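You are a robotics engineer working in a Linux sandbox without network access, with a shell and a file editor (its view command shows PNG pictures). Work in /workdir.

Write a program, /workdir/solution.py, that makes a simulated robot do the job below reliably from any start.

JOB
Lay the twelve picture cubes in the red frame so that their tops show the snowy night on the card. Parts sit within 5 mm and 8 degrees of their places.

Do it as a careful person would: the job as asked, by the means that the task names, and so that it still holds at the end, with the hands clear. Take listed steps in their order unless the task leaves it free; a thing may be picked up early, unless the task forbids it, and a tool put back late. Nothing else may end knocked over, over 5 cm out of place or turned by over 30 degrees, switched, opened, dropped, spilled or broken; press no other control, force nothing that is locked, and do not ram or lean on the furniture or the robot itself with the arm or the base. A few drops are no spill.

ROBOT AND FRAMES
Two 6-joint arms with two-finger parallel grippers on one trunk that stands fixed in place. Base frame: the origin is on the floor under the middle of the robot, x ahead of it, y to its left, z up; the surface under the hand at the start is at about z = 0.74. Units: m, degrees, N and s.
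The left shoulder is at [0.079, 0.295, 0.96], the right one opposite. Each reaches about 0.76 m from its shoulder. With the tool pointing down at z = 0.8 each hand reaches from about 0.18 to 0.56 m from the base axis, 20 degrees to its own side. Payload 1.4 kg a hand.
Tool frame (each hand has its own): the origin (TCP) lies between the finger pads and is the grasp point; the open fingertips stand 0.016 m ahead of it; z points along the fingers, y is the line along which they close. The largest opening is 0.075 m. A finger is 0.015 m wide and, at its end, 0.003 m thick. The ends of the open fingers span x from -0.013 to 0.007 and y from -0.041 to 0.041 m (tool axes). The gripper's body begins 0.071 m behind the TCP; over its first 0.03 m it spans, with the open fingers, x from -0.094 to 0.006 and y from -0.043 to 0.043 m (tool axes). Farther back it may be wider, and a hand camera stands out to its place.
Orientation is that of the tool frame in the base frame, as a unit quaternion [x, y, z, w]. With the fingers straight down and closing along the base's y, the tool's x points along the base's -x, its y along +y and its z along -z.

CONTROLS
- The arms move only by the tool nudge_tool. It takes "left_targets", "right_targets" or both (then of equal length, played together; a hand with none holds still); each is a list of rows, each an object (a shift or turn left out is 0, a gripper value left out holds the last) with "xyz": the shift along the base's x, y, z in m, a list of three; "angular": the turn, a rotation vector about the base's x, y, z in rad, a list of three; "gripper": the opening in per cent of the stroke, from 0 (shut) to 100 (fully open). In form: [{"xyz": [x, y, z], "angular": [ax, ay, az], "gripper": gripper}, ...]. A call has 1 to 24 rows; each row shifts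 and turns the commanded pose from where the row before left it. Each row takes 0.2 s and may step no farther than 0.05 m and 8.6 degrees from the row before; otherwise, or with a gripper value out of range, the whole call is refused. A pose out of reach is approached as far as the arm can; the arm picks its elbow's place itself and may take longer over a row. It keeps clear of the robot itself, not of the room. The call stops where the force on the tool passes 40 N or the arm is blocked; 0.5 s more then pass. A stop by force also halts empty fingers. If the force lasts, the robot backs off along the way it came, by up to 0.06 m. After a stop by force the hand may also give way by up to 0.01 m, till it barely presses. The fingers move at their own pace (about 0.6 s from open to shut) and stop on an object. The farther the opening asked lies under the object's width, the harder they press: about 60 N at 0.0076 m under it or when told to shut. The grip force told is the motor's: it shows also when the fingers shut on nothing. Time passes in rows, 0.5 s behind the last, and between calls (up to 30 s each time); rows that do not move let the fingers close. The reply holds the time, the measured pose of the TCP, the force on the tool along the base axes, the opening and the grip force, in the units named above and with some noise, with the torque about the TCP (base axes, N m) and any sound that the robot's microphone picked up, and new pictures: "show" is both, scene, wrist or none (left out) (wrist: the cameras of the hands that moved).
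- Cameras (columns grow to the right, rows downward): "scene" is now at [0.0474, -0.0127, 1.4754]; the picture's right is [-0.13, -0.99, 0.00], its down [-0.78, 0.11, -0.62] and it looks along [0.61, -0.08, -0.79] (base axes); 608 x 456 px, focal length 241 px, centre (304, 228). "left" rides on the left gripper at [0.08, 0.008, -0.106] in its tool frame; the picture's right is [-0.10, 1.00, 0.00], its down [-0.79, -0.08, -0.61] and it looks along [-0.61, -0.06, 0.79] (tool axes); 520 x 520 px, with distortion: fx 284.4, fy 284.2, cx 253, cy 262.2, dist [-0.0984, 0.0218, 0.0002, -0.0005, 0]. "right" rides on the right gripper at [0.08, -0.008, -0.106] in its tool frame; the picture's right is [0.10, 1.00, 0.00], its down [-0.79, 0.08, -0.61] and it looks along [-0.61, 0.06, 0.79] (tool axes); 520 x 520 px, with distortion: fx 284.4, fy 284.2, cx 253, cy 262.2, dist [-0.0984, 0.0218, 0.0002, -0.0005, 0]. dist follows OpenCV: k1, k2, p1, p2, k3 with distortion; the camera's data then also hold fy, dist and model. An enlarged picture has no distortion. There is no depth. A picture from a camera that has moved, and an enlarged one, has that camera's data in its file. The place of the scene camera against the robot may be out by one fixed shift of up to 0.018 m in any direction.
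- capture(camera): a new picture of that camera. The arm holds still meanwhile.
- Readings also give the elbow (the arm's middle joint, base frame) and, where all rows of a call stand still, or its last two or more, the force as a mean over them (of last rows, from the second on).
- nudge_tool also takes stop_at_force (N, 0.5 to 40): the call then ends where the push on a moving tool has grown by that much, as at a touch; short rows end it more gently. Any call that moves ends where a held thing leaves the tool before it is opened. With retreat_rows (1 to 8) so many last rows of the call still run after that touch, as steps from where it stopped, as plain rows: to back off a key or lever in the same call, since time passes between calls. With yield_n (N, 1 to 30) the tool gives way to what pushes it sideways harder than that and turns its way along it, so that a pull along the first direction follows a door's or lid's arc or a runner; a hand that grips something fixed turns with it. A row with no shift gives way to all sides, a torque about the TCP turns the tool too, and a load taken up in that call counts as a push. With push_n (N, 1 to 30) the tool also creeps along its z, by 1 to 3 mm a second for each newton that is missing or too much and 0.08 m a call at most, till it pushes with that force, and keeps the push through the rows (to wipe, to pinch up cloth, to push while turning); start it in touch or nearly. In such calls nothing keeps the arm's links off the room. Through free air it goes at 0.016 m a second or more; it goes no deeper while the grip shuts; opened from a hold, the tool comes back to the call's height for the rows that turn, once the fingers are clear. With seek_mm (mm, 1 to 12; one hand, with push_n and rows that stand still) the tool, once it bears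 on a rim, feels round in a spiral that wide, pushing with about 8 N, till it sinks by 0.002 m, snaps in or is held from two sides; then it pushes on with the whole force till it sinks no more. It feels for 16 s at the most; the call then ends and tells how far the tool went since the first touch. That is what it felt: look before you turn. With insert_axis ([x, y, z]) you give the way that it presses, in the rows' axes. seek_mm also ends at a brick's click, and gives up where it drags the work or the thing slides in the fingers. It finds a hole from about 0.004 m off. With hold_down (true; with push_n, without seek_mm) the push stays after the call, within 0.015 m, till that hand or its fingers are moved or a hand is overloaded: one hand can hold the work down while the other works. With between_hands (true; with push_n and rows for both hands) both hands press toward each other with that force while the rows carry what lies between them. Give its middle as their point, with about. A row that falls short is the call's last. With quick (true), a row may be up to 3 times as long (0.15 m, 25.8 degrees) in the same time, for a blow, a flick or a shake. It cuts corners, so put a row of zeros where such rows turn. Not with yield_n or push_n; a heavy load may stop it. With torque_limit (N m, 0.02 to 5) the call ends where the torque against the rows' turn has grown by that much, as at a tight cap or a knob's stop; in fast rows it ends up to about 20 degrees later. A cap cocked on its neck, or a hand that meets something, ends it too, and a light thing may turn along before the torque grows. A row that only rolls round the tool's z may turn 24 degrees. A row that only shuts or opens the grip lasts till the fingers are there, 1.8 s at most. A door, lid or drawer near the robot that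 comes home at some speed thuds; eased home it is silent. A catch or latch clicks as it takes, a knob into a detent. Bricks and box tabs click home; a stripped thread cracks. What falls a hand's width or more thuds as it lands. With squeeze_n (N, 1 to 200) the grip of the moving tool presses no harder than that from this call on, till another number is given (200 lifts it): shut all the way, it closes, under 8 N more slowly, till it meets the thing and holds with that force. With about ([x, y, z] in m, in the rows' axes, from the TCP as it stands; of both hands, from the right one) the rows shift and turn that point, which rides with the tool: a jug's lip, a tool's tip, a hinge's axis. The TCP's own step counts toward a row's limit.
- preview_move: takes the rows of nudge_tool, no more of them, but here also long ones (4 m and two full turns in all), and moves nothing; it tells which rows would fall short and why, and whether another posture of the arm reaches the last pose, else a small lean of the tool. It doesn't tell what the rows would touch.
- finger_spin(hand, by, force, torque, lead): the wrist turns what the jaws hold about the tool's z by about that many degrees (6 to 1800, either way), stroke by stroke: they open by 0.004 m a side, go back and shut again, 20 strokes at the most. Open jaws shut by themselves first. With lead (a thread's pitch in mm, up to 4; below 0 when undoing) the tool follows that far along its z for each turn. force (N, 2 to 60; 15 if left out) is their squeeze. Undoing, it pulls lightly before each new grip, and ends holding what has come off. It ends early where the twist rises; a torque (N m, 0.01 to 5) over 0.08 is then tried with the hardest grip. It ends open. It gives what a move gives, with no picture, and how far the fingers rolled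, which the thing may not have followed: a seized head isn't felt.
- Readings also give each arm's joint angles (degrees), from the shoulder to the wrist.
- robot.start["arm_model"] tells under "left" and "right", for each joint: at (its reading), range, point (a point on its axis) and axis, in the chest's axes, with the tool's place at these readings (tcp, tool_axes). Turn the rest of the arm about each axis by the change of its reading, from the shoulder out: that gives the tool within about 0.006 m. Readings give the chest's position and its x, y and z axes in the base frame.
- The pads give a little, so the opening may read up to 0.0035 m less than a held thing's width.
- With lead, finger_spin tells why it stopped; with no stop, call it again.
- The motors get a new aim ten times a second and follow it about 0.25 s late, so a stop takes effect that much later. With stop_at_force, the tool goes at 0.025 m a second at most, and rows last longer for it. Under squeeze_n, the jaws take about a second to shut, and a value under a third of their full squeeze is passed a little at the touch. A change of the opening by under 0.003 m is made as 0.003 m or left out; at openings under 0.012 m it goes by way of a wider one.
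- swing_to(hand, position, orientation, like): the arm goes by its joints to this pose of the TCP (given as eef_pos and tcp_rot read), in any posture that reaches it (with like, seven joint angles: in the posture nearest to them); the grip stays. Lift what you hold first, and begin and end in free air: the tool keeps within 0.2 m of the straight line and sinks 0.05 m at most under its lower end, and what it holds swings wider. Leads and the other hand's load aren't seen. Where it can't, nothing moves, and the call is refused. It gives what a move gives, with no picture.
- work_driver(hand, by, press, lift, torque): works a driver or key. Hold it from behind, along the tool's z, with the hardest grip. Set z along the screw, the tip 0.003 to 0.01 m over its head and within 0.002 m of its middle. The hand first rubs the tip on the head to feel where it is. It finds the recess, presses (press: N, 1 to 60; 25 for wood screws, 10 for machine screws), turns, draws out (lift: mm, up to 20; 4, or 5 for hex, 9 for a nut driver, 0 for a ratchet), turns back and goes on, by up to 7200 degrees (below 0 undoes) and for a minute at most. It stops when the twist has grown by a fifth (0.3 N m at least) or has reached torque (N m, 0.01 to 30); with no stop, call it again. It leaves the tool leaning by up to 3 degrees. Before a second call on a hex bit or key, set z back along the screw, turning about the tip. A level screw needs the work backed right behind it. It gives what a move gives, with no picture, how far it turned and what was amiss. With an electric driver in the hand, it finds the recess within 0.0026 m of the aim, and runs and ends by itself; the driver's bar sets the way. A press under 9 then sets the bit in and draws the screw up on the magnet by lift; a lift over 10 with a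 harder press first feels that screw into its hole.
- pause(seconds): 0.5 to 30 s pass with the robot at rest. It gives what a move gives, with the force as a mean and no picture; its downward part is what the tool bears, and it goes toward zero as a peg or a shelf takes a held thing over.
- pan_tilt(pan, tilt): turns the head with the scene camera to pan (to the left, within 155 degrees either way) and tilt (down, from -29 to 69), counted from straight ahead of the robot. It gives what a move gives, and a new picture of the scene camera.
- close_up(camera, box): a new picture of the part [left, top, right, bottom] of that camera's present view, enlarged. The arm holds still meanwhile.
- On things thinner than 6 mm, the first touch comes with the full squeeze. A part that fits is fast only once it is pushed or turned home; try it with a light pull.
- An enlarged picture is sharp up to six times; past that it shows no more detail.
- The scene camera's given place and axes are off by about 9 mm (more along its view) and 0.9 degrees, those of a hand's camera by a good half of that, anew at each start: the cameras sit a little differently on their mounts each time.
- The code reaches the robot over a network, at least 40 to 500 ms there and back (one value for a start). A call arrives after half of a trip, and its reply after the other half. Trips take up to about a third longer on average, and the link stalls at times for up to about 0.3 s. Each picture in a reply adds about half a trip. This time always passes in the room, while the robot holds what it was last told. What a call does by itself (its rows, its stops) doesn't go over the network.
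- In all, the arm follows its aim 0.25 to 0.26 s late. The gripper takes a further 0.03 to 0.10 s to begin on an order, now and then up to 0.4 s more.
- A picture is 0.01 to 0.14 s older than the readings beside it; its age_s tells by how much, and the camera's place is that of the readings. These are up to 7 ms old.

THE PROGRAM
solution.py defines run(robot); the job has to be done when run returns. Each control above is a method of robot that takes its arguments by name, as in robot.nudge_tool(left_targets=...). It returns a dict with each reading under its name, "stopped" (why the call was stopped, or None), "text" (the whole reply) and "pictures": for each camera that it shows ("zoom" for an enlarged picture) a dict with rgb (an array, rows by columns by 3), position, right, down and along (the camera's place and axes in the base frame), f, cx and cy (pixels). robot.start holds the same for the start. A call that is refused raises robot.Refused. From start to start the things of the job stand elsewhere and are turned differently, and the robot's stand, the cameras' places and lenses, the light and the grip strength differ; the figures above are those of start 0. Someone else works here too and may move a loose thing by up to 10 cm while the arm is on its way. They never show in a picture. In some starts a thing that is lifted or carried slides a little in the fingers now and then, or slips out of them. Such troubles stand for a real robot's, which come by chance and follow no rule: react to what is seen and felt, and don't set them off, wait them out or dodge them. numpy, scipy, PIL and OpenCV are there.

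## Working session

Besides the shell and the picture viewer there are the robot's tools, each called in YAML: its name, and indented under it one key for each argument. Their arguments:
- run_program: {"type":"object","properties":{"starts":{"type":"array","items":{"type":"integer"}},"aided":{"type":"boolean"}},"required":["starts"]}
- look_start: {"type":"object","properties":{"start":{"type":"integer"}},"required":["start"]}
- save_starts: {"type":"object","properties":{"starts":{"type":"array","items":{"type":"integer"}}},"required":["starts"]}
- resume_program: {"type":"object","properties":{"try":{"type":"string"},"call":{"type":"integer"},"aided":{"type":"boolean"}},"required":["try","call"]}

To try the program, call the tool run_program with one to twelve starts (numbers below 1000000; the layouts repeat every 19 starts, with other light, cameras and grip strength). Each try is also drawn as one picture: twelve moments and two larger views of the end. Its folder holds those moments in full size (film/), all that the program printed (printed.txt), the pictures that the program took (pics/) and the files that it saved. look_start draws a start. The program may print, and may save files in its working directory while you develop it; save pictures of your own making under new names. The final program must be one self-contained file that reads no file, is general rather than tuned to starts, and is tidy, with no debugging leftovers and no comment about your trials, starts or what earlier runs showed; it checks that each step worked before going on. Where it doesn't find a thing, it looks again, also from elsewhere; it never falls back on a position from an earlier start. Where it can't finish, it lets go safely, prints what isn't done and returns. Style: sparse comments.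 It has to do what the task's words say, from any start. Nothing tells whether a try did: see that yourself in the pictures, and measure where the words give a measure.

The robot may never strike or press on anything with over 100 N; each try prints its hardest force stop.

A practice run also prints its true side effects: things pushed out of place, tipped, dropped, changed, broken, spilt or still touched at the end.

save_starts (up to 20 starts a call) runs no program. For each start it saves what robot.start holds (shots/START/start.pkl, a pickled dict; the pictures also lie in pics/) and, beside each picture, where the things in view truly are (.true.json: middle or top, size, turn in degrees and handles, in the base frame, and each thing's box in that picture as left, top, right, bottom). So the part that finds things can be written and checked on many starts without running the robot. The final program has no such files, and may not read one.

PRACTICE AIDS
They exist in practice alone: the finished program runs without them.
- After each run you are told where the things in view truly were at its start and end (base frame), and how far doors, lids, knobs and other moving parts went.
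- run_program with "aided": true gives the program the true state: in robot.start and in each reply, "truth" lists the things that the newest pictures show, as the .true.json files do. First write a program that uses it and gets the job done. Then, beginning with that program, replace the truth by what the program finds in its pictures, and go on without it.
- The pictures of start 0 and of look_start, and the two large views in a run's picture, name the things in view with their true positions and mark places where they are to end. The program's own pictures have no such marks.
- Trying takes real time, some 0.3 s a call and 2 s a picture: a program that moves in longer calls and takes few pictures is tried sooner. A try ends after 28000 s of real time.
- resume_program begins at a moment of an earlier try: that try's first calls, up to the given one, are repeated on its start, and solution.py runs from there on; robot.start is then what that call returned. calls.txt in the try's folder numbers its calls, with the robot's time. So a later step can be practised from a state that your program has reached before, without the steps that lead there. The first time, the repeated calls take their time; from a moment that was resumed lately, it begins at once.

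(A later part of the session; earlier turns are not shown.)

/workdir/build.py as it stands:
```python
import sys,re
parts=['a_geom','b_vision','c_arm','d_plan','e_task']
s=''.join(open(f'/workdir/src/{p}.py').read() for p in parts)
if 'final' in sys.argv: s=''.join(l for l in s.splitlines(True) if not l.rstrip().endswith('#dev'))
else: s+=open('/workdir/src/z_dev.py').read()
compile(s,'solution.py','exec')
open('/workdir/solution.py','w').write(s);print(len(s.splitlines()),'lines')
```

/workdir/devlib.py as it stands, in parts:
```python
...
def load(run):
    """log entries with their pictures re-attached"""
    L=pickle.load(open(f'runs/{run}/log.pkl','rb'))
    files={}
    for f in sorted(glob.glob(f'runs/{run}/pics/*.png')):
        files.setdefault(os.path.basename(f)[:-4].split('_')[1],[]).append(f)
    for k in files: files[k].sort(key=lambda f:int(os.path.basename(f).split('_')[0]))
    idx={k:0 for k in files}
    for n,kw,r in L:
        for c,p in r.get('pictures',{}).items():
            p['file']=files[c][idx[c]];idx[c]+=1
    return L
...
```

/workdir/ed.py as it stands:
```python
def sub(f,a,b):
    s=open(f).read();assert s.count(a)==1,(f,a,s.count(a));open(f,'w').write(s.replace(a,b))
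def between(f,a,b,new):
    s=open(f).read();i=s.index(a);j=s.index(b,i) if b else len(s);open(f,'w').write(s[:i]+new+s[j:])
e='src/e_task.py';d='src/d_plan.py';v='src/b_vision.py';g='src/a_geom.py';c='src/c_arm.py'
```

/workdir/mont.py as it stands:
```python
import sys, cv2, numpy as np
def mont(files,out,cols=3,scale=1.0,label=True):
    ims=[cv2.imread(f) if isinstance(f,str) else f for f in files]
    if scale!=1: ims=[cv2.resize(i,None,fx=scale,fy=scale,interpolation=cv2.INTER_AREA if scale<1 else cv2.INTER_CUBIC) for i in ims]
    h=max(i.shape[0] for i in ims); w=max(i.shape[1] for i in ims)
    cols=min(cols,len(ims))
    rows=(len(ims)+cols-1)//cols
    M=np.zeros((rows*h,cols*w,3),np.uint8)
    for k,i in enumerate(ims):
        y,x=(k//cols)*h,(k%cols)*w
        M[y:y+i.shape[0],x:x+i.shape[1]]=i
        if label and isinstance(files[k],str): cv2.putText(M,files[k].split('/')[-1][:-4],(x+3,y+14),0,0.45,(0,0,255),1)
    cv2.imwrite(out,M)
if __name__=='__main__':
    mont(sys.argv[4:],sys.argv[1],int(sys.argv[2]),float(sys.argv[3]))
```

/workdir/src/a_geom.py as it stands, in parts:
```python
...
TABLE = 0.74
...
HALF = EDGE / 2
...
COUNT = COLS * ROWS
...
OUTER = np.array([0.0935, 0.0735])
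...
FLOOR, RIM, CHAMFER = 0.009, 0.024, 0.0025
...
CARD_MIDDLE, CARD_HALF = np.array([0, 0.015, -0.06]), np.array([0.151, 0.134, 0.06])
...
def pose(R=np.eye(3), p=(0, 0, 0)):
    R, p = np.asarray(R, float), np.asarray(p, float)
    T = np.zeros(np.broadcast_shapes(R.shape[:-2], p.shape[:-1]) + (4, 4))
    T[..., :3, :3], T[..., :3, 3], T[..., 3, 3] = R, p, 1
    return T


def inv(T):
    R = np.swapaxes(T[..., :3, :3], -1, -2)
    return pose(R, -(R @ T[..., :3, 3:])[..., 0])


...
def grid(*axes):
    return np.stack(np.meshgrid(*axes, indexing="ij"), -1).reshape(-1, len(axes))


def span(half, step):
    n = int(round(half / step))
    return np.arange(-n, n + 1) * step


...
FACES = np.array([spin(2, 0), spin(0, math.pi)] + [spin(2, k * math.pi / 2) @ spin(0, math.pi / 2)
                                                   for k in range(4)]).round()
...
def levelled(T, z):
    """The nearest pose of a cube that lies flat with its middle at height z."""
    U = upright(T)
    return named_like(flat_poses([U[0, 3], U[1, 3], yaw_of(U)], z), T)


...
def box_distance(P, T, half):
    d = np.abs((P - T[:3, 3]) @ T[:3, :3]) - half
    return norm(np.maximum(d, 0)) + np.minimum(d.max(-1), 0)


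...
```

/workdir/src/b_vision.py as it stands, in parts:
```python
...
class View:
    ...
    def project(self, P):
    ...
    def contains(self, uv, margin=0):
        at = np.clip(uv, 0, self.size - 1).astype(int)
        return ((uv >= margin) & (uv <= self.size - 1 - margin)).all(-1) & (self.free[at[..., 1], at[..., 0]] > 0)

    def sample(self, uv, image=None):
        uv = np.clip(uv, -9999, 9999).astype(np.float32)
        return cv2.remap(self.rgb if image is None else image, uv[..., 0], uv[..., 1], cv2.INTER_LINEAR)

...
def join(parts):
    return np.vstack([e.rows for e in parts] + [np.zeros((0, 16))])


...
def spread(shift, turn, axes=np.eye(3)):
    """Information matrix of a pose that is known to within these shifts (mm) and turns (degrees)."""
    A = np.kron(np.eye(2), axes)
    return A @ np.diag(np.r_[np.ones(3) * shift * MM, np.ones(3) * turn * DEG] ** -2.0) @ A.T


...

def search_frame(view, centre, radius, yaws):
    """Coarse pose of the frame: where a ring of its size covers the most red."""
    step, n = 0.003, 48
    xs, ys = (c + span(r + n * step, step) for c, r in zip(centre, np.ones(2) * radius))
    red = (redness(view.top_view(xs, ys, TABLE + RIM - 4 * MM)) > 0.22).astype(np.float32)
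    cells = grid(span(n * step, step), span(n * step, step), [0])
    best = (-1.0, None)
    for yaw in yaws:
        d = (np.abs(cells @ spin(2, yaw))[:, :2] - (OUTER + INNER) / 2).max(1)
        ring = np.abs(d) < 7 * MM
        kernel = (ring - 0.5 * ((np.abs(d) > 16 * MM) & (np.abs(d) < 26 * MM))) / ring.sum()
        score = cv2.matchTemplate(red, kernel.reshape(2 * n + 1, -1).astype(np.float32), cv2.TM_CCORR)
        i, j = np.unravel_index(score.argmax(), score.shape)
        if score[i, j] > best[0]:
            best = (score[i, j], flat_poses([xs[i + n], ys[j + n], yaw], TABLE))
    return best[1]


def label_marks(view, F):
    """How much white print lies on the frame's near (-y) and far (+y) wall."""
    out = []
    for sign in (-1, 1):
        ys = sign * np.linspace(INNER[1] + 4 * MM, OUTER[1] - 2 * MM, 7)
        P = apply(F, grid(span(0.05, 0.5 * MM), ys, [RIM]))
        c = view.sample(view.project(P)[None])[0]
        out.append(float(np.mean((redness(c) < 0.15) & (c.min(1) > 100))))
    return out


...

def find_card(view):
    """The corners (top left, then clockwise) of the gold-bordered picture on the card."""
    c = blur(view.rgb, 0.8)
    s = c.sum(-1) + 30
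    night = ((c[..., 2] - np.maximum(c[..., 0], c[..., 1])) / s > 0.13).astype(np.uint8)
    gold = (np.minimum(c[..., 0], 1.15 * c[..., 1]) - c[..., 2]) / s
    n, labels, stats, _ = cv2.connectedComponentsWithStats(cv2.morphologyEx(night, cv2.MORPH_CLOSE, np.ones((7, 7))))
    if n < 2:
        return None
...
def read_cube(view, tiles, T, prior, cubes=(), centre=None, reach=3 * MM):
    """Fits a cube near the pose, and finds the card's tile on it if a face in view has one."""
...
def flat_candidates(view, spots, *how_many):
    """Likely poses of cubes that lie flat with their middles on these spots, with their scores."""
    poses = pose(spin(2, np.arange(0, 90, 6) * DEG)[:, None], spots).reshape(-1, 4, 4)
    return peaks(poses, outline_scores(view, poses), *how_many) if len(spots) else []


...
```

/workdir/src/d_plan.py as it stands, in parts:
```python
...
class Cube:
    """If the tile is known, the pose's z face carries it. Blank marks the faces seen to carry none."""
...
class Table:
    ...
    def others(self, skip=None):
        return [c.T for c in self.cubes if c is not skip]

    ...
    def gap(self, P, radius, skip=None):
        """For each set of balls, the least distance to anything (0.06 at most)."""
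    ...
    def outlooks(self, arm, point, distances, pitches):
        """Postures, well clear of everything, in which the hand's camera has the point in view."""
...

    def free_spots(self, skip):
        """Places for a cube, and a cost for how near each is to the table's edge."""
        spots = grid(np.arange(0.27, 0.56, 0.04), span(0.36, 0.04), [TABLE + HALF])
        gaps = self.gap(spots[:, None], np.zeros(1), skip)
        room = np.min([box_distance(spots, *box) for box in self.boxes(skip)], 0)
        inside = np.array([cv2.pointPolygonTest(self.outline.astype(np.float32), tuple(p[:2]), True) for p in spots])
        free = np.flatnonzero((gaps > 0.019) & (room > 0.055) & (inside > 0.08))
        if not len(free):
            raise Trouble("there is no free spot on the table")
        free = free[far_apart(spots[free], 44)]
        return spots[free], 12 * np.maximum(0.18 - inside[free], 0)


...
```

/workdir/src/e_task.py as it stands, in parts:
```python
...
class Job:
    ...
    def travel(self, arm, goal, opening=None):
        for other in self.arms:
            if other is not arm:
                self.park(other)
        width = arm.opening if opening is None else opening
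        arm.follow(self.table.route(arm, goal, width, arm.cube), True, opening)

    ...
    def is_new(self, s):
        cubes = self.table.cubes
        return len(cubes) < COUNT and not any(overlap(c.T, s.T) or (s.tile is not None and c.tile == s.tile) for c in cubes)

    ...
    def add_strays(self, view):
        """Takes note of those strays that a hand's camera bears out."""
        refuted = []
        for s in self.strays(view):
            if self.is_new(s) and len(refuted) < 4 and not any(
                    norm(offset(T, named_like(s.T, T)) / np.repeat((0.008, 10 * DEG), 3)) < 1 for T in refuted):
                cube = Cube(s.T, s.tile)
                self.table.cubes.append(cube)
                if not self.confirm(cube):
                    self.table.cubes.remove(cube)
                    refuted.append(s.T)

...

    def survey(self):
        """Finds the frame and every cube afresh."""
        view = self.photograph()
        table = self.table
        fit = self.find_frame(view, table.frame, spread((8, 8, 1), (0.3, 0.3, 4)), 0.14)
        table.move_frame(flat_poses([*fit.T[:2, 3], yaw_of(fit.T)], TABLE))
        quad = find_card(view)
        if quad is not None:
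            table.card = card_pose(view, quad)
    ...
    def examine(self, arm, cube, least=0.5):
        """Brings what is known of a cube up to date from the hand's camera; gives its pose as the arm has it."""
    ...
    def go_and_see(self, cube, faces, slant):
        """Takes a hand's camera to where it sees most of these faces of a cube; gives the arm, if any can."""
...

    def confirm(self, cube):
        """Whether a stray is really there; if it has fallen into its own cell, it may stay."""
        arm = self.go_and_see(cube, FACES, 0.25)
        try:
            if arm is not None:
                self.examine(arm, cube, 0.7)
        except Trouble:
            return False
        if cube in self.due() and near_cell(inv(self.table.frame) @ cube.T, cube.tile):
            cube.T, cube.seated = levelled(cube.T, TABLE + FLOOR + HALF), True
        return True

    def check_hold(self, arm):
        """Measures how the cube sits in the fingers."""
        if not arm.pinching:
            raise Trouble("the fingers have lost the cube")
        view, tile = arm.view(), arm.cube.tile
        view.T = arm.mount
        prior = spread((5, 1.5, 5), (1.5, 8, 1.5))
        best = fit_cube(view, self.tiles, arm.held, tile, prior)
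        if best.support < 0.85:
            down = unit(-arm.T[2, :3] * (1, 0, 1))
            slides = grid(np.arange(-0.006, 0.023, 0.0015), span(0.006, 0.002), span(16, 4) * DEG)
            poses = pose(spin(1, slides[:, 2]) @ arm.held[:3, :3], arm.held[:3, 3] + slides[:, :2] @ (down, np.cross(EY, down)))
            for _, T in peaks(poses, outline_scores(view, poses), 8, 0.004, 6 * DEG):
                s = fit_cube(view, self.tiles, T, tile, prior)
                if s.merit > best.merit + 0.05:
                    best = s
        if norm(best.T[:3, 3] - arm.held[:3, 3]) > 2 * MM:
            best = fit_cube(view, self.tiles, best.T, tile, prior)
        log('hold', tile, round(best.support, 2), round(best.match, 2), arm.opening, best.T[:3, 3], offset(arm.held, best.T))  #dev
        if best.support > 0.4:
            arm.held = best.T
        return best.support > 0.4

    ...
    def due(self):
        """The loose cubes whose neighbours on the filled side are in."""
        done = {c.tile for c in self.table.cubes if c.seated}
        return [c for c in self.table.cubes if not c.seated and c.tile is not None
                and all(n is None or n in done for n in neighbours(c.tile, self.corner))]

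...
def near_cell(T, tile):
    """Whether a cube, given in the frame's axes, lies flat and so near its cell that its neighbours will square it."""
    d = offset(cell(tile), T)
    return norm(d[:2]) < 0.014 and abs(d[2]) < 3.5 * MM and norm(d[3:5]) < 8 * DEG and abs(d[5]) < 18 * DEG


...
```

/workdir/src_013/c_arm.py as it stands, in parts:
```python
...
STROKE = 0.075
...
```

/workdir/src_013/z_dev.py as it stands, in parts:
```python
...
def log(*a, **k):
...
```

View /workdir/runs/014_start2/film.png

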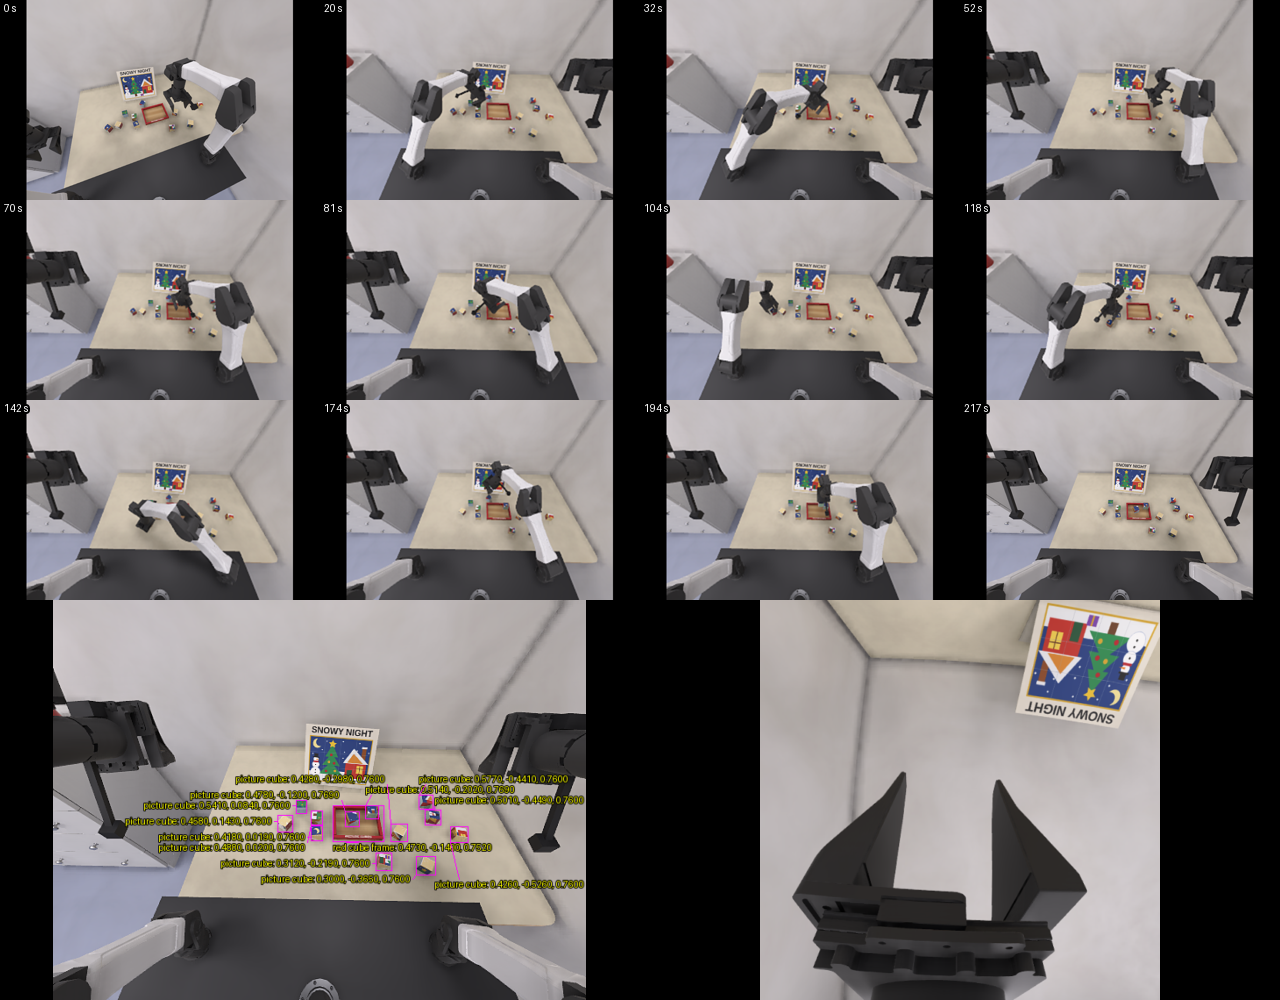

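```bash
cd /workdir && python3 - <<'E'
from ed import *
sub(d,'''    def free_spots(self, skip):
        """Places for a cube, and a cost for how near each is to the table's edge."""
        spots = grid(np.arange(0.27, 0.56, 0.04), span(0.36, 0.04), [TABLE + HALF])
        gaps = self.gap(spots[:, None], np.zeros(1), skip)
        room = np.min([box_distance(spots, *box) for box in self.boxes(skip)], 0)
        inside = np.array([cv2.pointPolygonTest(self.outline.astype(np.float32), tuple(p[:2]), True) for p in spots])
        free = np.flatnonzero((gaps > 0.019) & (room > 0.055) & (inside > 0.08))
''','''    def room(self, spots, skip=None):
        """How far spots on the table are from the cubes, the frame and the card."""
        boxes = self.boxes(skip) + [(self.frame, (*OUTER, RIM)), (self.card @ pose(p=CARD_MIDDLE), CARD_HALF)]
        return np.min([box_distance(spots, *box) for box in boxes], 0)

    def free_spots(self, skip):
        """Places for a cube, and a cost for how near each is to the table's edge."""
        spots = grid(np.arange(0.27, 0.56, 0.04), span(0.36, 0.04), [TABLE + HALF])
        inside = np.array([cv2.pointPolygonTest(self.outline.astype(np.float32), tuple(p[:2]), True) for p in spots])
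        free = np.flatnonzero((self.room(spots, skip) > 0.055) & (inside > 0.08))
''')
between(e,'''                cube = Cube(s.T, s.tile)
                self.table.cubes.append(cube)
''','''    def survey(self)''','''                if not self.confirm(Cube(s.T, s.tile)):
                    refuted.append(s.T)

    def sweep(self):
        """Looks for missing cubes with the hands' cameras, first where the trunk is in the head's way."""
        table = self.table
        for point in grid((0.19, 0.38, 0.57), span(0.45, 0.18), [TABLE + HALF]):
            if len(table.cubes) == COUNT:
                return
            arm = self.arms[int(point[1] < 0)]
            q = table.outlooks(arm, point, (0.24, 0.3), (-20, 0, 15, 30))
            if len(q):
                self.travel(arm, q[arm.room(q).argmax()], STROKE)
                view, spots = arm.view(), point + grid(span(0.11, 0.0025), span(0.11, 0.0025), [0])
                spots = spots[(table.room(spots) > 0.015) & view.contains(view.project(spots), 15)]
                for score, T in flat_candidates(view, spots, 3):
                    s = read_cube(view, self.tiles, T, spread((5, 5, 3), (1.2, 1.2, 6)), table.others())
                    if score > 0.4: log('sweep', point, score, s.support, s.tile, s.T[:3, 3])  #dev
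                    if score > 0.42 and s.support > 0.6 and self.is_new(s):
                        self.confirm(Cube(levelled(s.T, TABLE + HALF), s.tile))

''')
between(e,'''    def confirm(self, cube):''','''    def check_hold''','''    def confirm(self, cube):
        """Takes note of a cube if a close look bears it out; if it has fallen into its own cell, it may stay."""
        self.table.cubes.append(cube)
        arm = self.go_and_see(cube, FACES, 0.25)
        try:
            if arm is not None:
                self.examine(arm, cube, 0.7)
        except Trouble:
            self.table.cubes.remove(cube)
            return False
        if cube in self.due() and near_cell(inv(self.table.frame) @ cube.T, cube.tile):
            cube.T, cube.seated = levelled(cube.T, TABLE + FLOOR + HALF), True
        return True

''')
E
grep -n -A14 "def add_strays" src/e_task.py; cat slips.py; python3 build.py
```

```text
124:    def add_strays(self, view):
125-        """Takes note of those strays that a hand's camera bears out."""
126-        refuted = []
127-        for s in self.strays(view):
128-            if self.is_new(s) and len(refuted) < 4 and not any(
129-                    norm(offset(T, named_like(s.T, T)) / np.repeat((0.008, 10 * DEG), 3)) < 1 for T in refuted):
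130-                if not self.confirm(Cube(s.T, s.tile)):
131-                    refuted.append(s.T)
132-
133-    def sweep(self):
134-        """Looks for missing cubes with the hands' cameras, first where the trunk is in the head's way."""
135-        table = self.table
136-        for point in grid((0.19, 0.38, 0.57), span(0.45, 0.18), [TABLE + HALF]):
137-            if len(table.cubes) == COUNT:
138-                return
import pickle,numpy as np,sys,glob
for r in sorted(sum([glob.glob(f'runs/{a}*') for a in sys.argv[1:]],[])):
    D=[(n,a) for n,a,k in pickle.load(open(r+'/dev.pkl','rb')) if not k];L=pickle.load(open(r+'/log.pkl','rb'));o=[]
    for i,(n,a) in enumerate(D):
        if a[0]=='hold' and (np.abs(a[6][:3]).max()>0.0028 or np.abs(a[6][3:]).max()>0.06): o.append(f"{n}{'L' if D[i-1][1][0]=='lifted' else '!'}{(a[6][[0,2,4]]/np.r_[.001,.001,np.pi/180]).round().astype(int).tolist()}")
        if a[0]=='TROUBLE' and 'left the tool' in a[1]:
            rows=list(L[n][1].values())[0];o.append(f"OUT{n} after {D[i-1][1][0]} {a[1].split('stopped in ')[1][:6]}/{len(rows)}")
        if a[0]=='SLID': o.append('SLID')
    print(r[5:],sum(a[0]=='STEP' for n,a in D),*o)
1904 lines
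```

run_program:
  starts: [200,201,202,203,204,205,206,207,208,209]

```text
start 200: the program ran to its end; ended at 935 s after 328 calls; force stops 0; side effects: none; picture: runs/015_start200/film.png
truly, at the start (base frame, m): red cube frame middle [0.494, -0.129, 0.752], turned -102.0 degrees; picture cube middle [0.319, -0.148, 0.76], turned -94.0 degrees; picture cube middle [0.335, -0.405, 0.76], turned -98.0 degrees; picture cube middle [0.658, 0.295, 0.76], turned -57.0 degrees; picture cube middle [0.262, -0.083, 0.76], turned 13.0 degrees; picture cube middle [0.35, -0.27, 0.76], turned -121.0 degrees; picture cube middle [0.374, 0.356, 0.76], turned 139.0 degrees; picture cube middle [0.538, -0.308, 0.76], turned -4.0 degrees; picture cube middle [0.454, -0.372, 0.76], turned -72.0 degrees; picture cube middle [0.485, 0.167, 0.76], turned -101.0 degrees; picture cube middle [0.371, 0.25, 0.76], turned -157.0 degrees; picture cube middle [0.589, -0.414, 0.76], turned 82.0 degrees; picture cube middle [0.331, -0.491, 0.76], turned -63.0 degrees; picture card middle [0.729, -0.103, 0.855], turned -99.0 degrees
truly, at the end (base frame, m): red cube frame middle [0.494, -0.129, 0.752], turned -102.0 degrees; picture cube middle [0.547, -0.08, 0.769], turned -102.0 degrees; picture cube middle [0.538, -0.12, 0.769], turned -102.0 degrees; picture cube middle [0.53, -0.159, 0.769], turned -102.0 degrees; picture cube middle [0.521, -0.198, 0.769], turned -102.0 degrees; picture cube middle [0.508, -0.072, 0.769], turned -102.0 degrees; picture cube middle [0.499, -0.111, 0.769], turned -102.0 degrees; picture cube middle [0.49, -0.15, 0.769], turned -102.0 degrees; picture cube middle [0.482, -0.189, 0.769], turned -102.0 degrees; picture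 cube middle [0.468, -0.064, 0.769], turned -102.0 degrees; picture cube middle [0.46, -0.103, 0.769], turned -102.0 degrees; picture cube middle [0.45, -0.142, 0.769], turned -102.0 degrees; picture cube middle [0.443, -0.181, 0.769], turned -102.0 degrees
All twelve cubes lie in the frame and show the card.
troubles: [] cpu 38

start 201: the program ran to its end; ended at 1025 s after 365 calls; force stops 0; side effects: none; picture: runs/015_start201/film.png
truly, at the start (base frame, m): red cube frame middle [0.466, -0.036, 0.752], turned -92.0 degrees; picture cube middle [0.585, 0.489, 0.76], turned -118.0 degrees; picture cube middle [0.448, -0.292, 0.76], turned -114.0 degrees; picture cube middle [0.446, 0.435, 0.76], turned 175.0 degrees; picture cube middle [0.569, 0.249, 0.76], turned 82.0 degrees; picture cube middle [0.625, -0.094, 0.76], turned 99.0 degrees; picture cube middle [0.333, 0.354, 0.76], turned 126.0 degrees; picture cube middle [0.383, -0.19, 0.76], turned 68.0 degrees; picture cube middle [0.543, -0.223, 0.76], turned -111.0 degrees; picture cube middle [0.42, 0.199, 0.76], turned -59.0 degrees; picture cube middle [0.44, 0.335, 0.76], turned 93.0 degrees; picture cube middle [0.628, 0.072, 0.76], turned 110.0 degrees; picture cube middle [0.522, -0.395, 0.76], turned 176.0 degrees
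truly, at the end (base frame, m): red cube frame middle [0.467, -0.036, 0.752], turned -92.0 degrees; picture cube middle [0.51, 0.022, 0.769], turned -92.0 degrees; picture cube middle [0.509, -0.019, 0.769], turned -92.0 degrees; picture cube middle [0.507, -0.059, 0.769], turned -92.0 degrees; picture cube middle [0.506, -0.099, 0.769], turned -92.0 degrees; picture cube middle [0.47, 0.023, 0.769], turned -92.0 degrees; picture cube middle [0.469, -0.017, 0.769], turned -92.0 degrees; picture cube middle [0.467, -0.057, 0.769], turned -92.0 degrees; picture cube middle [0.466, -0.097, 0.769], turned -92.0 degrees; picture cube middle [0.429, 0.024, 0.769], turned -92.0 degrees; picture cube middle [0.428, -0.016, 0.769], turned -92.0 degrees; picture cube middle [0.426, -0.056, 0.769], turned -92.0 degrees; picture cube middle [0.424, -0.096, 0.769], turned -92.0 degrees
All twelve cubes lie in the frame and show the card.
troubles: [] cpu 39

start 202: the program ran to its end; ended at 1161 s after 359 calls; force stops 0; side effects: none; picture: runs/015_start202/film.png
truly, at the start (base frame, m): red cube frame middle [0.489, 0.066, 0.752], turned -172.0 degrees; picture cube middle [0.601, 0.198, 0.76], turned -66.0 degrees; picture cube middle [0.35, -0.223, 0.76], turned -61.0 degrees; picture cube middle [0.513, 0.395, 0.76], turned -164.0 degrees; picture cube middle [0.651, 0.306, 0.76], turned 123.0 degrees; picture cube middle [0.567, -0.142, 0.76], turned -98.0 degrees; picture cube middle [0.512, 0.238, 0.76], turned -47.0 degrees; picture cube middle [0.705, -0.323, 0.76], turned 130.0 degrees; picture cube middle [0.527, -0.245, 0.76], turned -61.0 degrees; picture cube middle [0.421, 0.332, 0.76], turned -64.0 degrees; picture cube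 middle [0.339, 0.179, 0.76], turned 152.0 degrees; picture cube middle [0.324, 0.012, 0.76], turned 52.0 degrees; picture cube middle [0.514, -0.346, 0.76], turned -70.0 degrees
truly, at the end (base frame, m): red cube frame middle [0.489, 0.067, 0.752], turned -171.0 degrees; picture cube middle [0.556, 0.038, 0.769], turned -171.0 degrees; picture cube middle [0.517, 0.032, 0.769], turned -171.0 degrees; picture cube middle [0.477, 0.026, 0.769], turned -171.0 degrees; picture cube middle [0.438, 0.019, 0.769], turned -171.0 degrees; picture cube middle [0.55, 0.078, 0.769], turned -171.0 degrees; picture cube middle [0.511, 0.072, 0.769], turned -171.0 degrees; picture cube middle [0.471, 0.065, 0.769], turned -171.0 degrees; picture cube middle [0.431, 0.059, 0.769], turned -171.0 degrees; picture cube middle [0.544, 0.118, 0.769], turned -171.0 degrees; picture cube middle [0.504, 0.111, 0.769], turned -171.0 degrees; picture cube middle [0.464, 0.105, 0.769], turned -171.0 degrees; picture cube middle [0.425, 0.098, 0.769], turned -171.0 degrees
All twelve cubes lie in the frame and show the card.
troubles: [] cpu 41

start 203: the program ran to its end; ended at 903 s after 336 calls; force stops 0; side effects: none; picture: runs/015_start203/film.png
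truly, at the start (base frame, m): red cube frame middle [0.473, -0.09, 0.752], turned -90.0 degrees; picture cube middle [0.326, -0.174, 0.76], turned -18.0 degrees; picture cube middle [0.317, -0.356, 0.76], turned -88.0 degrees; picture cube middle [0.207, 0.135, 0.76], turned 38.0 degrees; picture cube middle [0.589, -0.068, 0.76], turned 166.0 degrees; picture cube middle [0.479, -0.457, 0.76], turned -161.0 degrees; picture cube middle [0.606, 0.155, 0.76], turned -43.0 degrees; picture cube middle [0.483, -0.239, 0.76], turned -165.0 degrees; picture cube middle [0.338, -0.285, 0.76], turned -120.0 degrees; picture cube middle [0.36, 0.136, 0.76], turned -130.0 degrees; picture cube middle [0.323, -0.067, 0.76], turned 73.0 degrees; picture cube middle [0.408, -0.418, 0.76], turned 141.0 degrees; picture cube middle [0.596, -0.176, 0.76], turned -87.0 degrees
truly, at the end (base frame, m): red cube frame middle [0.473, -0.09, 0.752], turned -90.0 degrees; picture cube middle [0.515, -0.031, 0.769], turned -90.0 degrees; picture cube middle [0.515, -0.072, 0.769], turned -90.0 degrees; picture cube middle [0.515, -0.112, 0.769], turned -90.0 degrees; picture cube middle [0.515, -0.152, 0.769], turned -90.0 degrees; picture cube middle [0.475, -0.032, 0.769], turned -90.0 degrees; picture cube middle [0.475, -0.072, 0.769], turned -90.0 degrees; picture cube middle [0.474, -0.112, 0.769], turned -90.0 degrees; picture cube middle [0.475, -0.152, 0.769], turned -90.0 degrees; picture cube middle [0.434, -0.032, 0.769], turned -90.0 degrees; picture cube middle [0.435, -0.072, 0.769], turned -90.0 degrees; picture cube middle [0.433, -0.112, 0.769], turned -90.0 degrees; picture cube middle [0.435, -0.152, 0.769], turned -90.0 degrees
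All twelve cubes lie in the frame and show the card.
troubles: [(98, 'a cube is not where it was')] cpu 39

start 204: the program ran to its end; ended at 1176 s after 386 calls; force stops 0; side effects: none; picture: runs/015_start204/film.png
truly, at the start (base frame, m): red cube frame middle [0.507, -0.097, 0.752], turned 168.0 degrees; picture cube middle [0.574, 0.058, 0.76], turned -60.0 degrees; picture cube middle [0.323, -0.385, 0.76], turned -66.0 degrees; picture cube middle [0.638, 0.259, 0.76], turned -8.0 degrees; picture cube middle [0.351, 0.185, 0.76], turned 79.0 degrees; picture cube middle [0.593, -0.361, 0.76], turned -81.0 degrees; picture cube middle [0.474, -0.279, 0.76], turned -83.0 degrees; picture cube middle [0.36, -0.261, 0.76], turned -111.0 degrees; picture cube middle [0.465, -0.368, 0.76], turned -69.0 degrees; picture cube middle [0.356, 0.068, 0.76], turned -112.0 degrees; picture cube middle [0.498, 0.163, 0.76], turned -37.0 degrees; picture cube middle [0.313, -0.007, 0.76], turned 171.0 degrees; picture cube middle [0.499, 0.065, 0.76], turned -171.0 degrees
truly, at the end (base frame, m): red cube frame middle [0.507, -0.098, 0.752], turned 168.0 degrees; picture cube middle [0.559, -0.151, 0.769], turned 168.0 degrees; picture cube middle [0.52, -0.142, 0.769], turned 168.0 degrees; picture cube middle [0.481, -0.134, 0.769], turned 168.0 degrees; picture cube middle [0.442, -0.126, 0.769], turned 168.0 degrees; picture cube middle [0.567, -0.112, 0.769], turned 168.0 degrees; picture cube middle [0.528, -0.103, 0.769], turned 168.0 degrees; picture cube middle [0.489, -0.095, 0.769], turned 168.0 degrees; picture cube middle [0.45, -0.087, 0.769], turned 168.0 degrees; picture cube middle [0.576, -0.072, 0.769],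 turned 168.0 degrees; picture cube middle [0.537, -0.064, 0.769], turned 168.0 degrees; picture cube middle [0.498, -0.056, 0.769], turned 168.0 degrees; picture cube middle [0.458, -0.047, 0.769], turned 168.0 degrees
All twelve cubes lie in the frame and show the card.
troubles: [(66, 'the held thing left the tool; the ')] cpu 51

start 205: the program ran to its end; ended at 920 s after 350 calls; force stops 0; side effects: none; picture: runs/015_start205/film.png
truly, at the start (base frame, m): red cube frame middle [0.34, 0.015, 0.752], turned -39.0 degrees; picture cube middle [0.455, -0.198, 0.76], turned 22.0 degrees; picture cube middle [0.5, -0.273, 0.76], turned -105.0 degrees; picture cube middle [0.503, 0.302, 0.76], turned -72.0 degrees; picture cube middle [0.506, 0.057, 0.76], turned -108.0 degrees; picture cube middle [0.55, -0.13, 0.76], turned -34.0 degrees; picture cube middle [0.509, 0.21, 0.76], turned 159.0 degrees; picture cube middle [0.612, -0.294, 0.76], turned 156.0 degrees; picture cube middle [0.348, -0.286, 0.76], turned -112.0 degrees; picture cube middle [0.377, 0.215, 0.76], turned -119.0 degrees; picture cube middle [0.583, -0.035, 0.76], turned -15.0 degrees; picture cube middle [0.332, -0.196, 0.76], turned 10.0 degrees; picture cube middle [0.595, -0.402, 0.76], turned 155.0 degrees
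truly, at the end (base frame, m): red cube frame middle [0.34, 0.015, 0.752], turned -39.0 degrees; picture cube middle [0.321, 0.084, 0.769], turned -39.0 degrees; picture cube middle [0.352, 0.059, 0.769], turned -39.0 degrees; picture cube middle [0.383, 0.033, 0.769], turned -39.0 degrees; picture cube middle [0.414, 0.008, 0.769], turned -39.0 degrees; picture cube middle [0.296, 0.053, 0.769], turned -39.0 degrees; picture cube middle [0.327, 0.028, 0.769], turned -39.0 degrees; picture cube middle [0.358, 0.002, 0.769], turned -39.0 degrees; picture cube middle [0.389, -0.023, 0.769], turned -39.0 degrees; picture cube middle [0.27, 0.022, 0.769], turned -40.0 degrees; picture cube middle [0.301, -0.004, 0.769], turned -39.0 degrees; picture cube middle [0.332, -0.029, 0.769], turned -39.0 degrees; picture cube middle [0.363, -0.054, 0.769], turned -39.0 degrees
All twelve cubes lie in the frame and show the card.
troubles: [(68, 'the held thing left the tool; the ')] cpu 31

start 206: the program ran to its end; ended at 833 s after 305 calls; force stops 0; side effects: none; picture: runs/015_start206/film.png
truly, at the start (base frame, m): red cube frame middle [0.323, 0.086, 0.752], turned -179.0 degrees; picture cube middle [0.503, 0.348, 0.76], turned -120.0 degrees; picture cube middle [0.377, -0.317, 0.76], turned -69.0 degrees; picture cube middle [0.353, 0.299, 0.76], turned 30.0 degrees; picture cube middle [0.506, 0.081, 0.76], turned 14.0 degrees; picture cube middle [0.496, -0.008, 0.76], turned 117.0 degrees; picture cube middle [0.486, -0.166, 0.76], turned 70.0 degrees; picture cube middle [0.519, -0.327, 0.76], turned -128.0 degrees; picture cube middle [0.362, -0.237, 0.76], turned -100.0 degrees; picture cube middle [0.512, 0.226, 0.76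], turned -76.0 degrees; picture cube middle [0.247, 0.348, 0.76], turned -33.0 degrees; picture cube middle [0.388, -0.079, 0.76], turned -46.0 degrees; picture cube middle [0.553, -0.416, 0.76], turned 146.0 degrees; picture card middle [0.697, -0.073, 0.855], turned -84.0 degrees
truly, at the end (base frame, m): red cube frame middle [0.324, 0.086, 0.752], turned -179.0 degrees; picture cube middle [0.386, 0.049, 0.769], turned -179.0 degrees; picture cube middle [0.346, 0.048, 0.769], turned -179.0 degrees; picture cube middle [0.306, 0.047, 0.769], turned -179.0 degrees; picture cube middle [0.265, 0.046, 0.769], turned -179.0 degrees; picture cube middle [0.385, 0.089, 0.769], turned -179.0 degrees; picture cube middle [0.345, 0.088, 0.769], turned -179.0 degrees; picture cube middle [0.305, 0.087, 0.769], turned -179.0 degrees; picture cube middle [0.265, 0.086, 0.769], turned -179.0 degrees; picture cube middle [0.384, 0.129, 0.769], turned -179.0 degrees; picture cube middle [0.344, 0.128, 0.769], turned -179.0 degrees; picture cube middle [0.304, 0.127, 0.769], turned -179.0 degrees; picture cube middle [0.263, 0.126, 0.769], turned -179.0 degrees
All twelve cubes lie in the frame and show the card.
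troubles: [] cpu 25

start 207: the program ran to its end; ended at 997 s after 375 calls; force stops 0; side effects: none; picture: runs/015_start207/film.png
truly, at the start (base frame, m): red cube frame middle [0.542, -0.118, 0.752], turned 94.0 degrees; picture cube middle [0.469, 0.1, 0.76], turned 120.0 degrees; picture cube middle [0.421, -0.407, 0.76], turned -76.0 degrees; picture cube middle [0.546, 0.076, 0.76], turned -150.0 degrees; picture cube middle [0.639, 0.157, 0.76], turned 111.0 degrees; picture cube middle [0.408, -0.145, 0.76], turned 86.0 degrees; picture cube middle [0.399, -0.062, 0.76], turned 95.0 degrees; picture cube middle [0.652, -0.443, 0.76], turned 80.0 degrees; picture cube middle [0.5, -0.29, 0.76], turned -58.0 degrees; picture cube middle [0.502, 0.198, 0.76], turned -63.0 degrees; picture cube middle [0.636, 0.338, 0.76], turned -86.0 degrees; picture cube middle [0.752, -0.28, 0.76], turned -122.0 degrees; picture cube middle [0.288, -0.18, 0.76], turned -40.0 degrees
truly, at the end (base frame, m): red cube frame middle [0.542, -0.118, 0.752], turned 94.0 degrees; picture cube middle [0.507, -0.182, 0.769], turned 94.0 degrees; picture cube middle [0.504, -0.142, 0.769], turned 94.0 degrees; picture cube middle [0.5, -0.102, 0.769], turned 94.0 degrees; picture cube middle [0.499, -0.062, 0.769], turned 94.0 degrees; picture cube middle [0.547, -0.18, 0.769], turned 93.0 degrees; picture cube middle [0.545, -0.14, 0.769], turned 93.0 degrees; picture cube middle [0.54, -0.1, 0.769], turned 93.0 degrees; picture cube middle [0.539, -0.06, 0.769], turned 94.0 degrees; picture cube middle [0.587, -0.177, 0.769], turned 94.0 degrees; picture cube middle [0.585, -0.137, 0.769], turned 94.0 degrees; picture cube middle [0.582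, -0.097, 0.769], turned 94.0 degrees; picture cube middle [0.579, -0.057, 0.769], turned 94.0 degrees
All twelve cubes lie in the frame and show the card.
troubles: [(294, 'the held thing left the tool; the ')] cpu 44

start 208: the program ran to its end; ended at 919 s after 342 calls; force stops 0; side effects: none; picture: runs/015_start208/film.png
truly, at the start (base frame, m): red cube frame middle [0.491, -0.11, 0.752], turned -87.0 degrees; picture cube middle [0.322, -0.133, 0.76], turned 123.0 degrees; picture cube middle [0.45, -0.471, 0.76], turned -133.0 degrees; picture cube middle [0.571, 0.356, 0.76], turned -43.0 degrees; picture cube middle [0.521, 0.105, 0.76], turned -101.0 degrees; picture cube middle [0.332, -0.458, 0.76], turned -87.0 degrees; picture cube middle [0.502, 0.224, 0.76], turned -69.0 degrees; picture cube middle [0.586, -0.402, 0.76], turned -13.0 degrees; picture cube middle [0.442, -0.367, 0.76], turned -78.0 degrees; picture cube middle [0.44, 0.091, 0.76], turned -123.0 degrees; picture cube middle [0.23, 0.117, 0.76], turned 160.0 degrees; picture cube middle [0.649, -0.21, 0.76], turned -71.0 degrees; picture cube middle [0.383, -0.267, 0.76], turned 12.0 degrees
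truly, at the end (base frame, m): red cube frame middle [0.491, -0.111, 0.752], turned -87.0 degrees; picture cube middle [0.529, -0.05, 0.769], turned -87.0 degrees; picture cube middle [0.531, -0.09, 0.769], turned -87.0 degrees; picture cube middle [0.534, -0.13, 0.769], turned -87.0 degrees; picture cube middle [0.536, -0.17, 0.769], turned -87.0 degrees; picture cube middle [0.489, -0.052, 0.769], turned -87.0 degrees; picture cube middle [0.491, -0.092, 0.769], turned -87.0 degrees; picture cube middle [0.493, -0.132, 0.769], turned -87.0 degrees; picture cube middle [0.496, -0.172, 0.769], turned -87.0 degrees; picture cube middle [0.449, -0.054, 0.769], turned -87.0 degrees; picture cube middle [0.451, -0.094, 0.769], turned -87.0 degrees; picture cube middle [0.453, -0.134, 0.769], turned -87.0 degrees; picture cube middle [0.455, -0.174, 0.769], turned -87.0 degrees
All twelve cubes lie in the frame and show the card.
troubles: [] cpu 35

start 209: the program ran to its end; ended at 823 s after 308 calls; force stops 0; side effects: none; picture: runs/015_start209/film.png
truly, at the start (base frame, m): red cube frame middle [0.394, -0.054, 0.752], turned -89.0 degrees; picture cube middle [0.526, -0.029, 0.76], turned 120.0 degrees; picture cube middle [0.455, -0.434, 0.76], turned -73.0 degrees; picture cube middle [0.416, 0.149, 0.76], turned -86.0 degrees; picture cube middle [0.503, 0.337, 0.76], turned -42.0 degrees; picture cube middle [0.593, -0.194, 0.76], turned -134.0 degrees; picture cube middle [0.386, 0.24, 0.76], turned 44.0 degrees; picture cube middle [0.607, -0.512, 0.76], turned 158.0 degrees; picture cube middle [0.505, -0.285, 0.76], turned -71.0 degrees; picture cube middle [0.519, 0.173, 0.76], turned -72.0 degrees; picture cube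 middle [0.712, 0.18, 0.76], turned 144.0 degrees; picture cube middle [0.425, -0.213, 0.76], turned 63.0 degrees; picture cube middle [0.554, -0.106, 0.76], turned -86.0 degrees
truly, at the end (base frame, m): red cube frame middle [0.394, -0.054, 0.752], turned -89.0 degrees; picture cube middle [0.435, 0.007, 0.769], turned -89.0 degrees; picture cube middle [0.435, -0.035, 0.769], turned -89.0 degrees; picture cube middle [0.436, -0.075, 0.769], turned -89.0 degrees; picture cube middle [0.436, -0.115, 0.769], turned -89.0 degrees; picture cube middle [0.395, 0.004, 0.769], turned -89.0 degrees; picture cube middle [0.396, -0.036, 0.769], turned -89.0 degrees; picture cube middle [0.396, -0.076, 0.769], turned -89.0 degrees; picture cube middle [0.396, -0.116, 0.769], turned -89.0 degrees; picture cube middle [0.355, 0.004, 0.769], turned -89.0 degrees; picture cube middle [0.355, -0.036, 0.769], turned -89.0 degrees; picture cube middle [0.355, -0.076, 0.769], turned -89.0 degrees; picture cube middle [0.356, -0.116, 0.769], turned -89.0 degrees
All twelve cubes lie in the frame and show the card.
troubles: [] cpu 30
```

```bash
cd /workdir && ls runs/015_start200 runs/015_start200/film; ls runs/015_start200/pics | tail -5; python3 slips.py 015; python3 -c "
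from PIL import Image
import glob
for f in sorted(glob.glob('runs/015_start200/film/*'))[-4:]: print(f, Image.open(f).size if f.endswith('png') else '')"
```

```text
runs/015_start200:
calls.txt
dev.pkl
dev.txt
film
film.png
log.pkl
pics
printed.txt
solution.py

runs/015_start200/film:
00_0s.png
01_37s.png
02_65s.png
03_106s.png
04_157s.png
05_202s.png
06_293s.png
07_373s.png
08_527s.png
09_735s.png
10_816s.png
11_935s.png
377_zoom.png
378_zoom.json
378_zoom.png
379_zoom.json
379_zoom.png
015_start200 19 290![0, 7, 4]
015_start201 20
015_start202 19 163![3, -3, 1]
015_start203 18 154![5, -6, 4] 206![-7, 4, -9]
015_start204 22 OUT66 after SHORT row 5 /5
015_start205 21 OUT68 after SHORT row 5 /5
015_start206 16
015_start207 21 183L[-3, 2, -1] OUT294 after SHORT row 5 /5
015_start208 19
015_start209 17
runs/015_start200/film/08_527s.png (640, 400)
runs/015_start200/film/09_735s.png (640, 400)
runs/015_start200/film/10_816s.png (640, 400)
runs/015_start200/film/11_935s.png (640, 400)
```

```bash
cd /workdir && cat > tops.py <<'E'
"""tops.py NNN : the frame in the last head pictures of each run, seen from above, beside the card"""
import sys,glob,json,cv2,numpy as np,os,importlib.util
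from mont import mont
src=''.join(l for p in ('a_geom','b_vision') for l in open(f'src/{p}.py') if not l.rstrip().endswith('#dev'));S={};exec(src,S)
ims=[]
for r in sorted(glob.glob(f'runs/{sys.argv[1]}_*')):
    fs=sorted(glob.glob(r+'/pics/*.png'),key=lambda f:int(os.path.basename(f).split('_')[0]));z=[]
    while fs and not fs[-1].endswith('zoom.png'): fs.pop()
    while fs[-1].endswith('zoom.png'): z.append(fs.pop())
    ps=[]
    for f in z:
        j=json.load(open(f[:-4]+'.json'));j=j.get('camera',j) if isinstance(j.get('camera'),dict) else j
        ps.append(dict(j,rgb=cv2.imread(f)[...,::-1].copy()))
    view=S['View'](S['stitch'](ps));F=S['search_frame'](view,(0.47,0),(0.3,0.5),np.arange(0,180,2)*np.pi/180)
    a,b=S['label_marks'](view,F)
    if b>a: F=F@S['pose'](S['spin'](2,np.pi))
    xs,ys=np.linspace(-.125,.125,300),np.linspace(.105,-.105,252)
    P=S['apply'](F,S['grid'](ys,xs,[0.045])[:,[1,0,2]]).reshape(252,300,3)
    im=view.sample(view.project(P)).clip(0,255).astype(np.uint8)[...,::-1].copy();cv2.putText(im,r.split('start')[1],(3,14),0,0.5,(0,0,0),1);ims.append(im)
q=S['find_card'](view);H=cv2.getPerspectiveTransform(q.astype(np.float32),np.float32([(50,50),(250,50),(250,200),(50,200)]))
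ims.append(cv2.warpPerspective(view.rgb,H,(300,252)).clip(0,255).astype(np.uint8)[...,::-1].copy())
mont(ims,'v/a.png',4)
E
python3 tops.py 015
```

```text
(no output)
```

View /workdir/v/a.png

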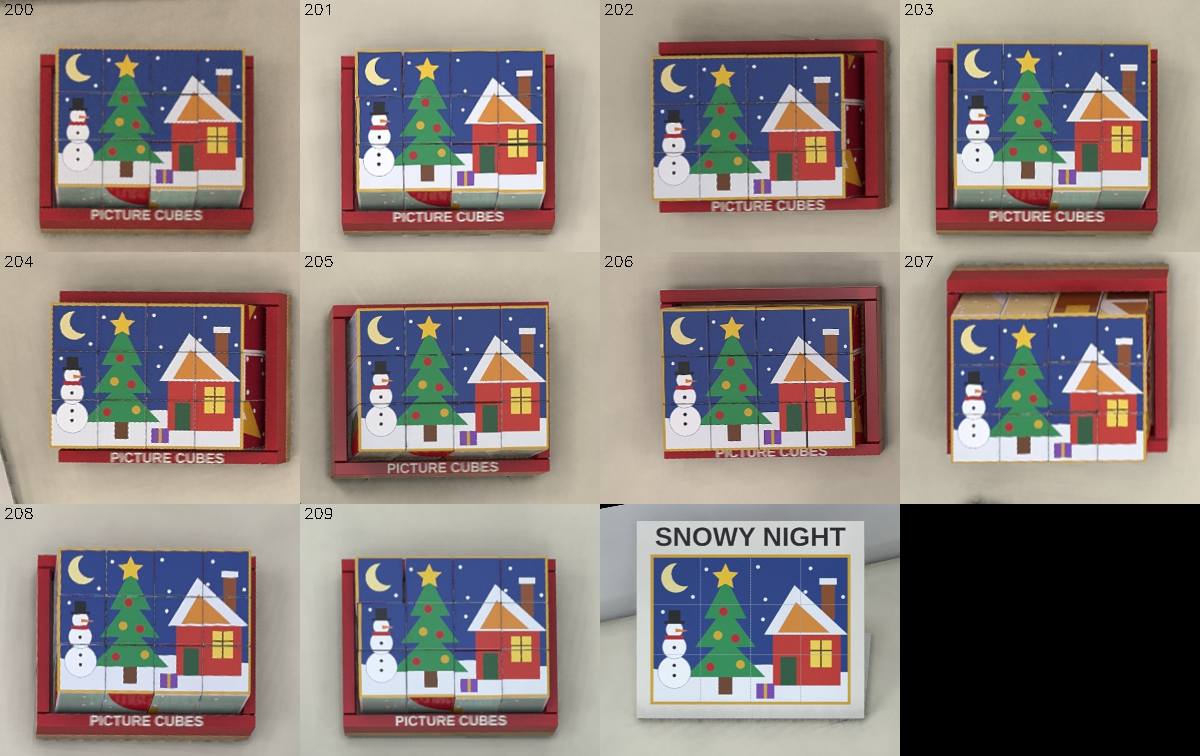

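```bash
cd /workdir && cat > t44.py <<'E'
import pickle,numpy as np,sys,glob,os
seen=set()
for r in sorted(glob.glob('runs/0*')):
    if not os.path.exists(r+'/dev.pkl'): continue
    D=[(n,a) for n,a,k in pickle.load(open(r+'/dev.pkl','rb')) if not k];L=pickle.load(open(r+'/log.pkl','rb'))
    for i,(n,a) in enumerate(D):
        if a[0]=='TROUBLE' and ('left the tool' in str(a[1]) or 'lost the cube' in str(a[1])):
            st=[b for m,b in D[:i] if b[0]=='STEP'][-1]
            before=[b for m,b in D[:i] if b[0]=='cubes'][-1][1]
            after=[b for m,b in D[i:] if b[0]=='cubes']
            p=np.array(L[n][2][st[2]+'_eef_pos']);p0=np.array(L[n-1][2][st[2]+'_eef_pos'])
            c=[x for x in after[0][1] if x[0]==st[1]] if after else None
            if after and not c: c=[x for x in after[0][1] if x[0] is None and all(np.hypot(*(np.array(x[1])-y[1]))>0.01 for y in before)]
            rows=list(L[n][1].values())[0]
            print(r[5:],n,'tile',st[1],'pitch',st[5],'direct' if st[6] is None else 'stage','from',p0.round(2),'to',p.round(2),str(a[1]).split('stopped in ')[-1][:6],len(rows),'->',c, [round(float(np.hypot(*(p[:2]-x[1]))),3) for x in c or []])
E
python3 t44.py
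```

```text
Traceback (most recent call last):
  File "/workdir/t44.py", line 5, in <module>
    D=[(n,a) for n,a,k in pickle.load(open(r+'/dev.pkl','rb')) if not k];L=pickle.load(open(r+'/log.pkl','rb'))
                          ~~~~~~~~~~~^^^^^^^^^^^^^^^^^^^^^^^^^
EOFError: Ran out of input
```

```bash
cd /workdir && sed -i "s/if not os.path.exists(r+'\/dev.pkl'): continue/if not os.path.exists(r+'\/dev.pkl') or os.path.getsize(r+'\/dev.pkl')==0: continue/" t44.py && python3 t44.py 2>&1 | cut -c1-220
```

```text
Traceback (most recent call last):
  File "/workdir/t44.py", line 5, in <module>
    D=[(n,a) for n,a,k in pickle.load(open(r+'/dev.pkl','rb')) if not k];L=pickle.load(open(r+'/log.pkl','rb'))
                          ~~~~~~~~~~~^^^^^^^^^^^^^^^^^^^^^^^^^
EOFError: Ran out of input
```

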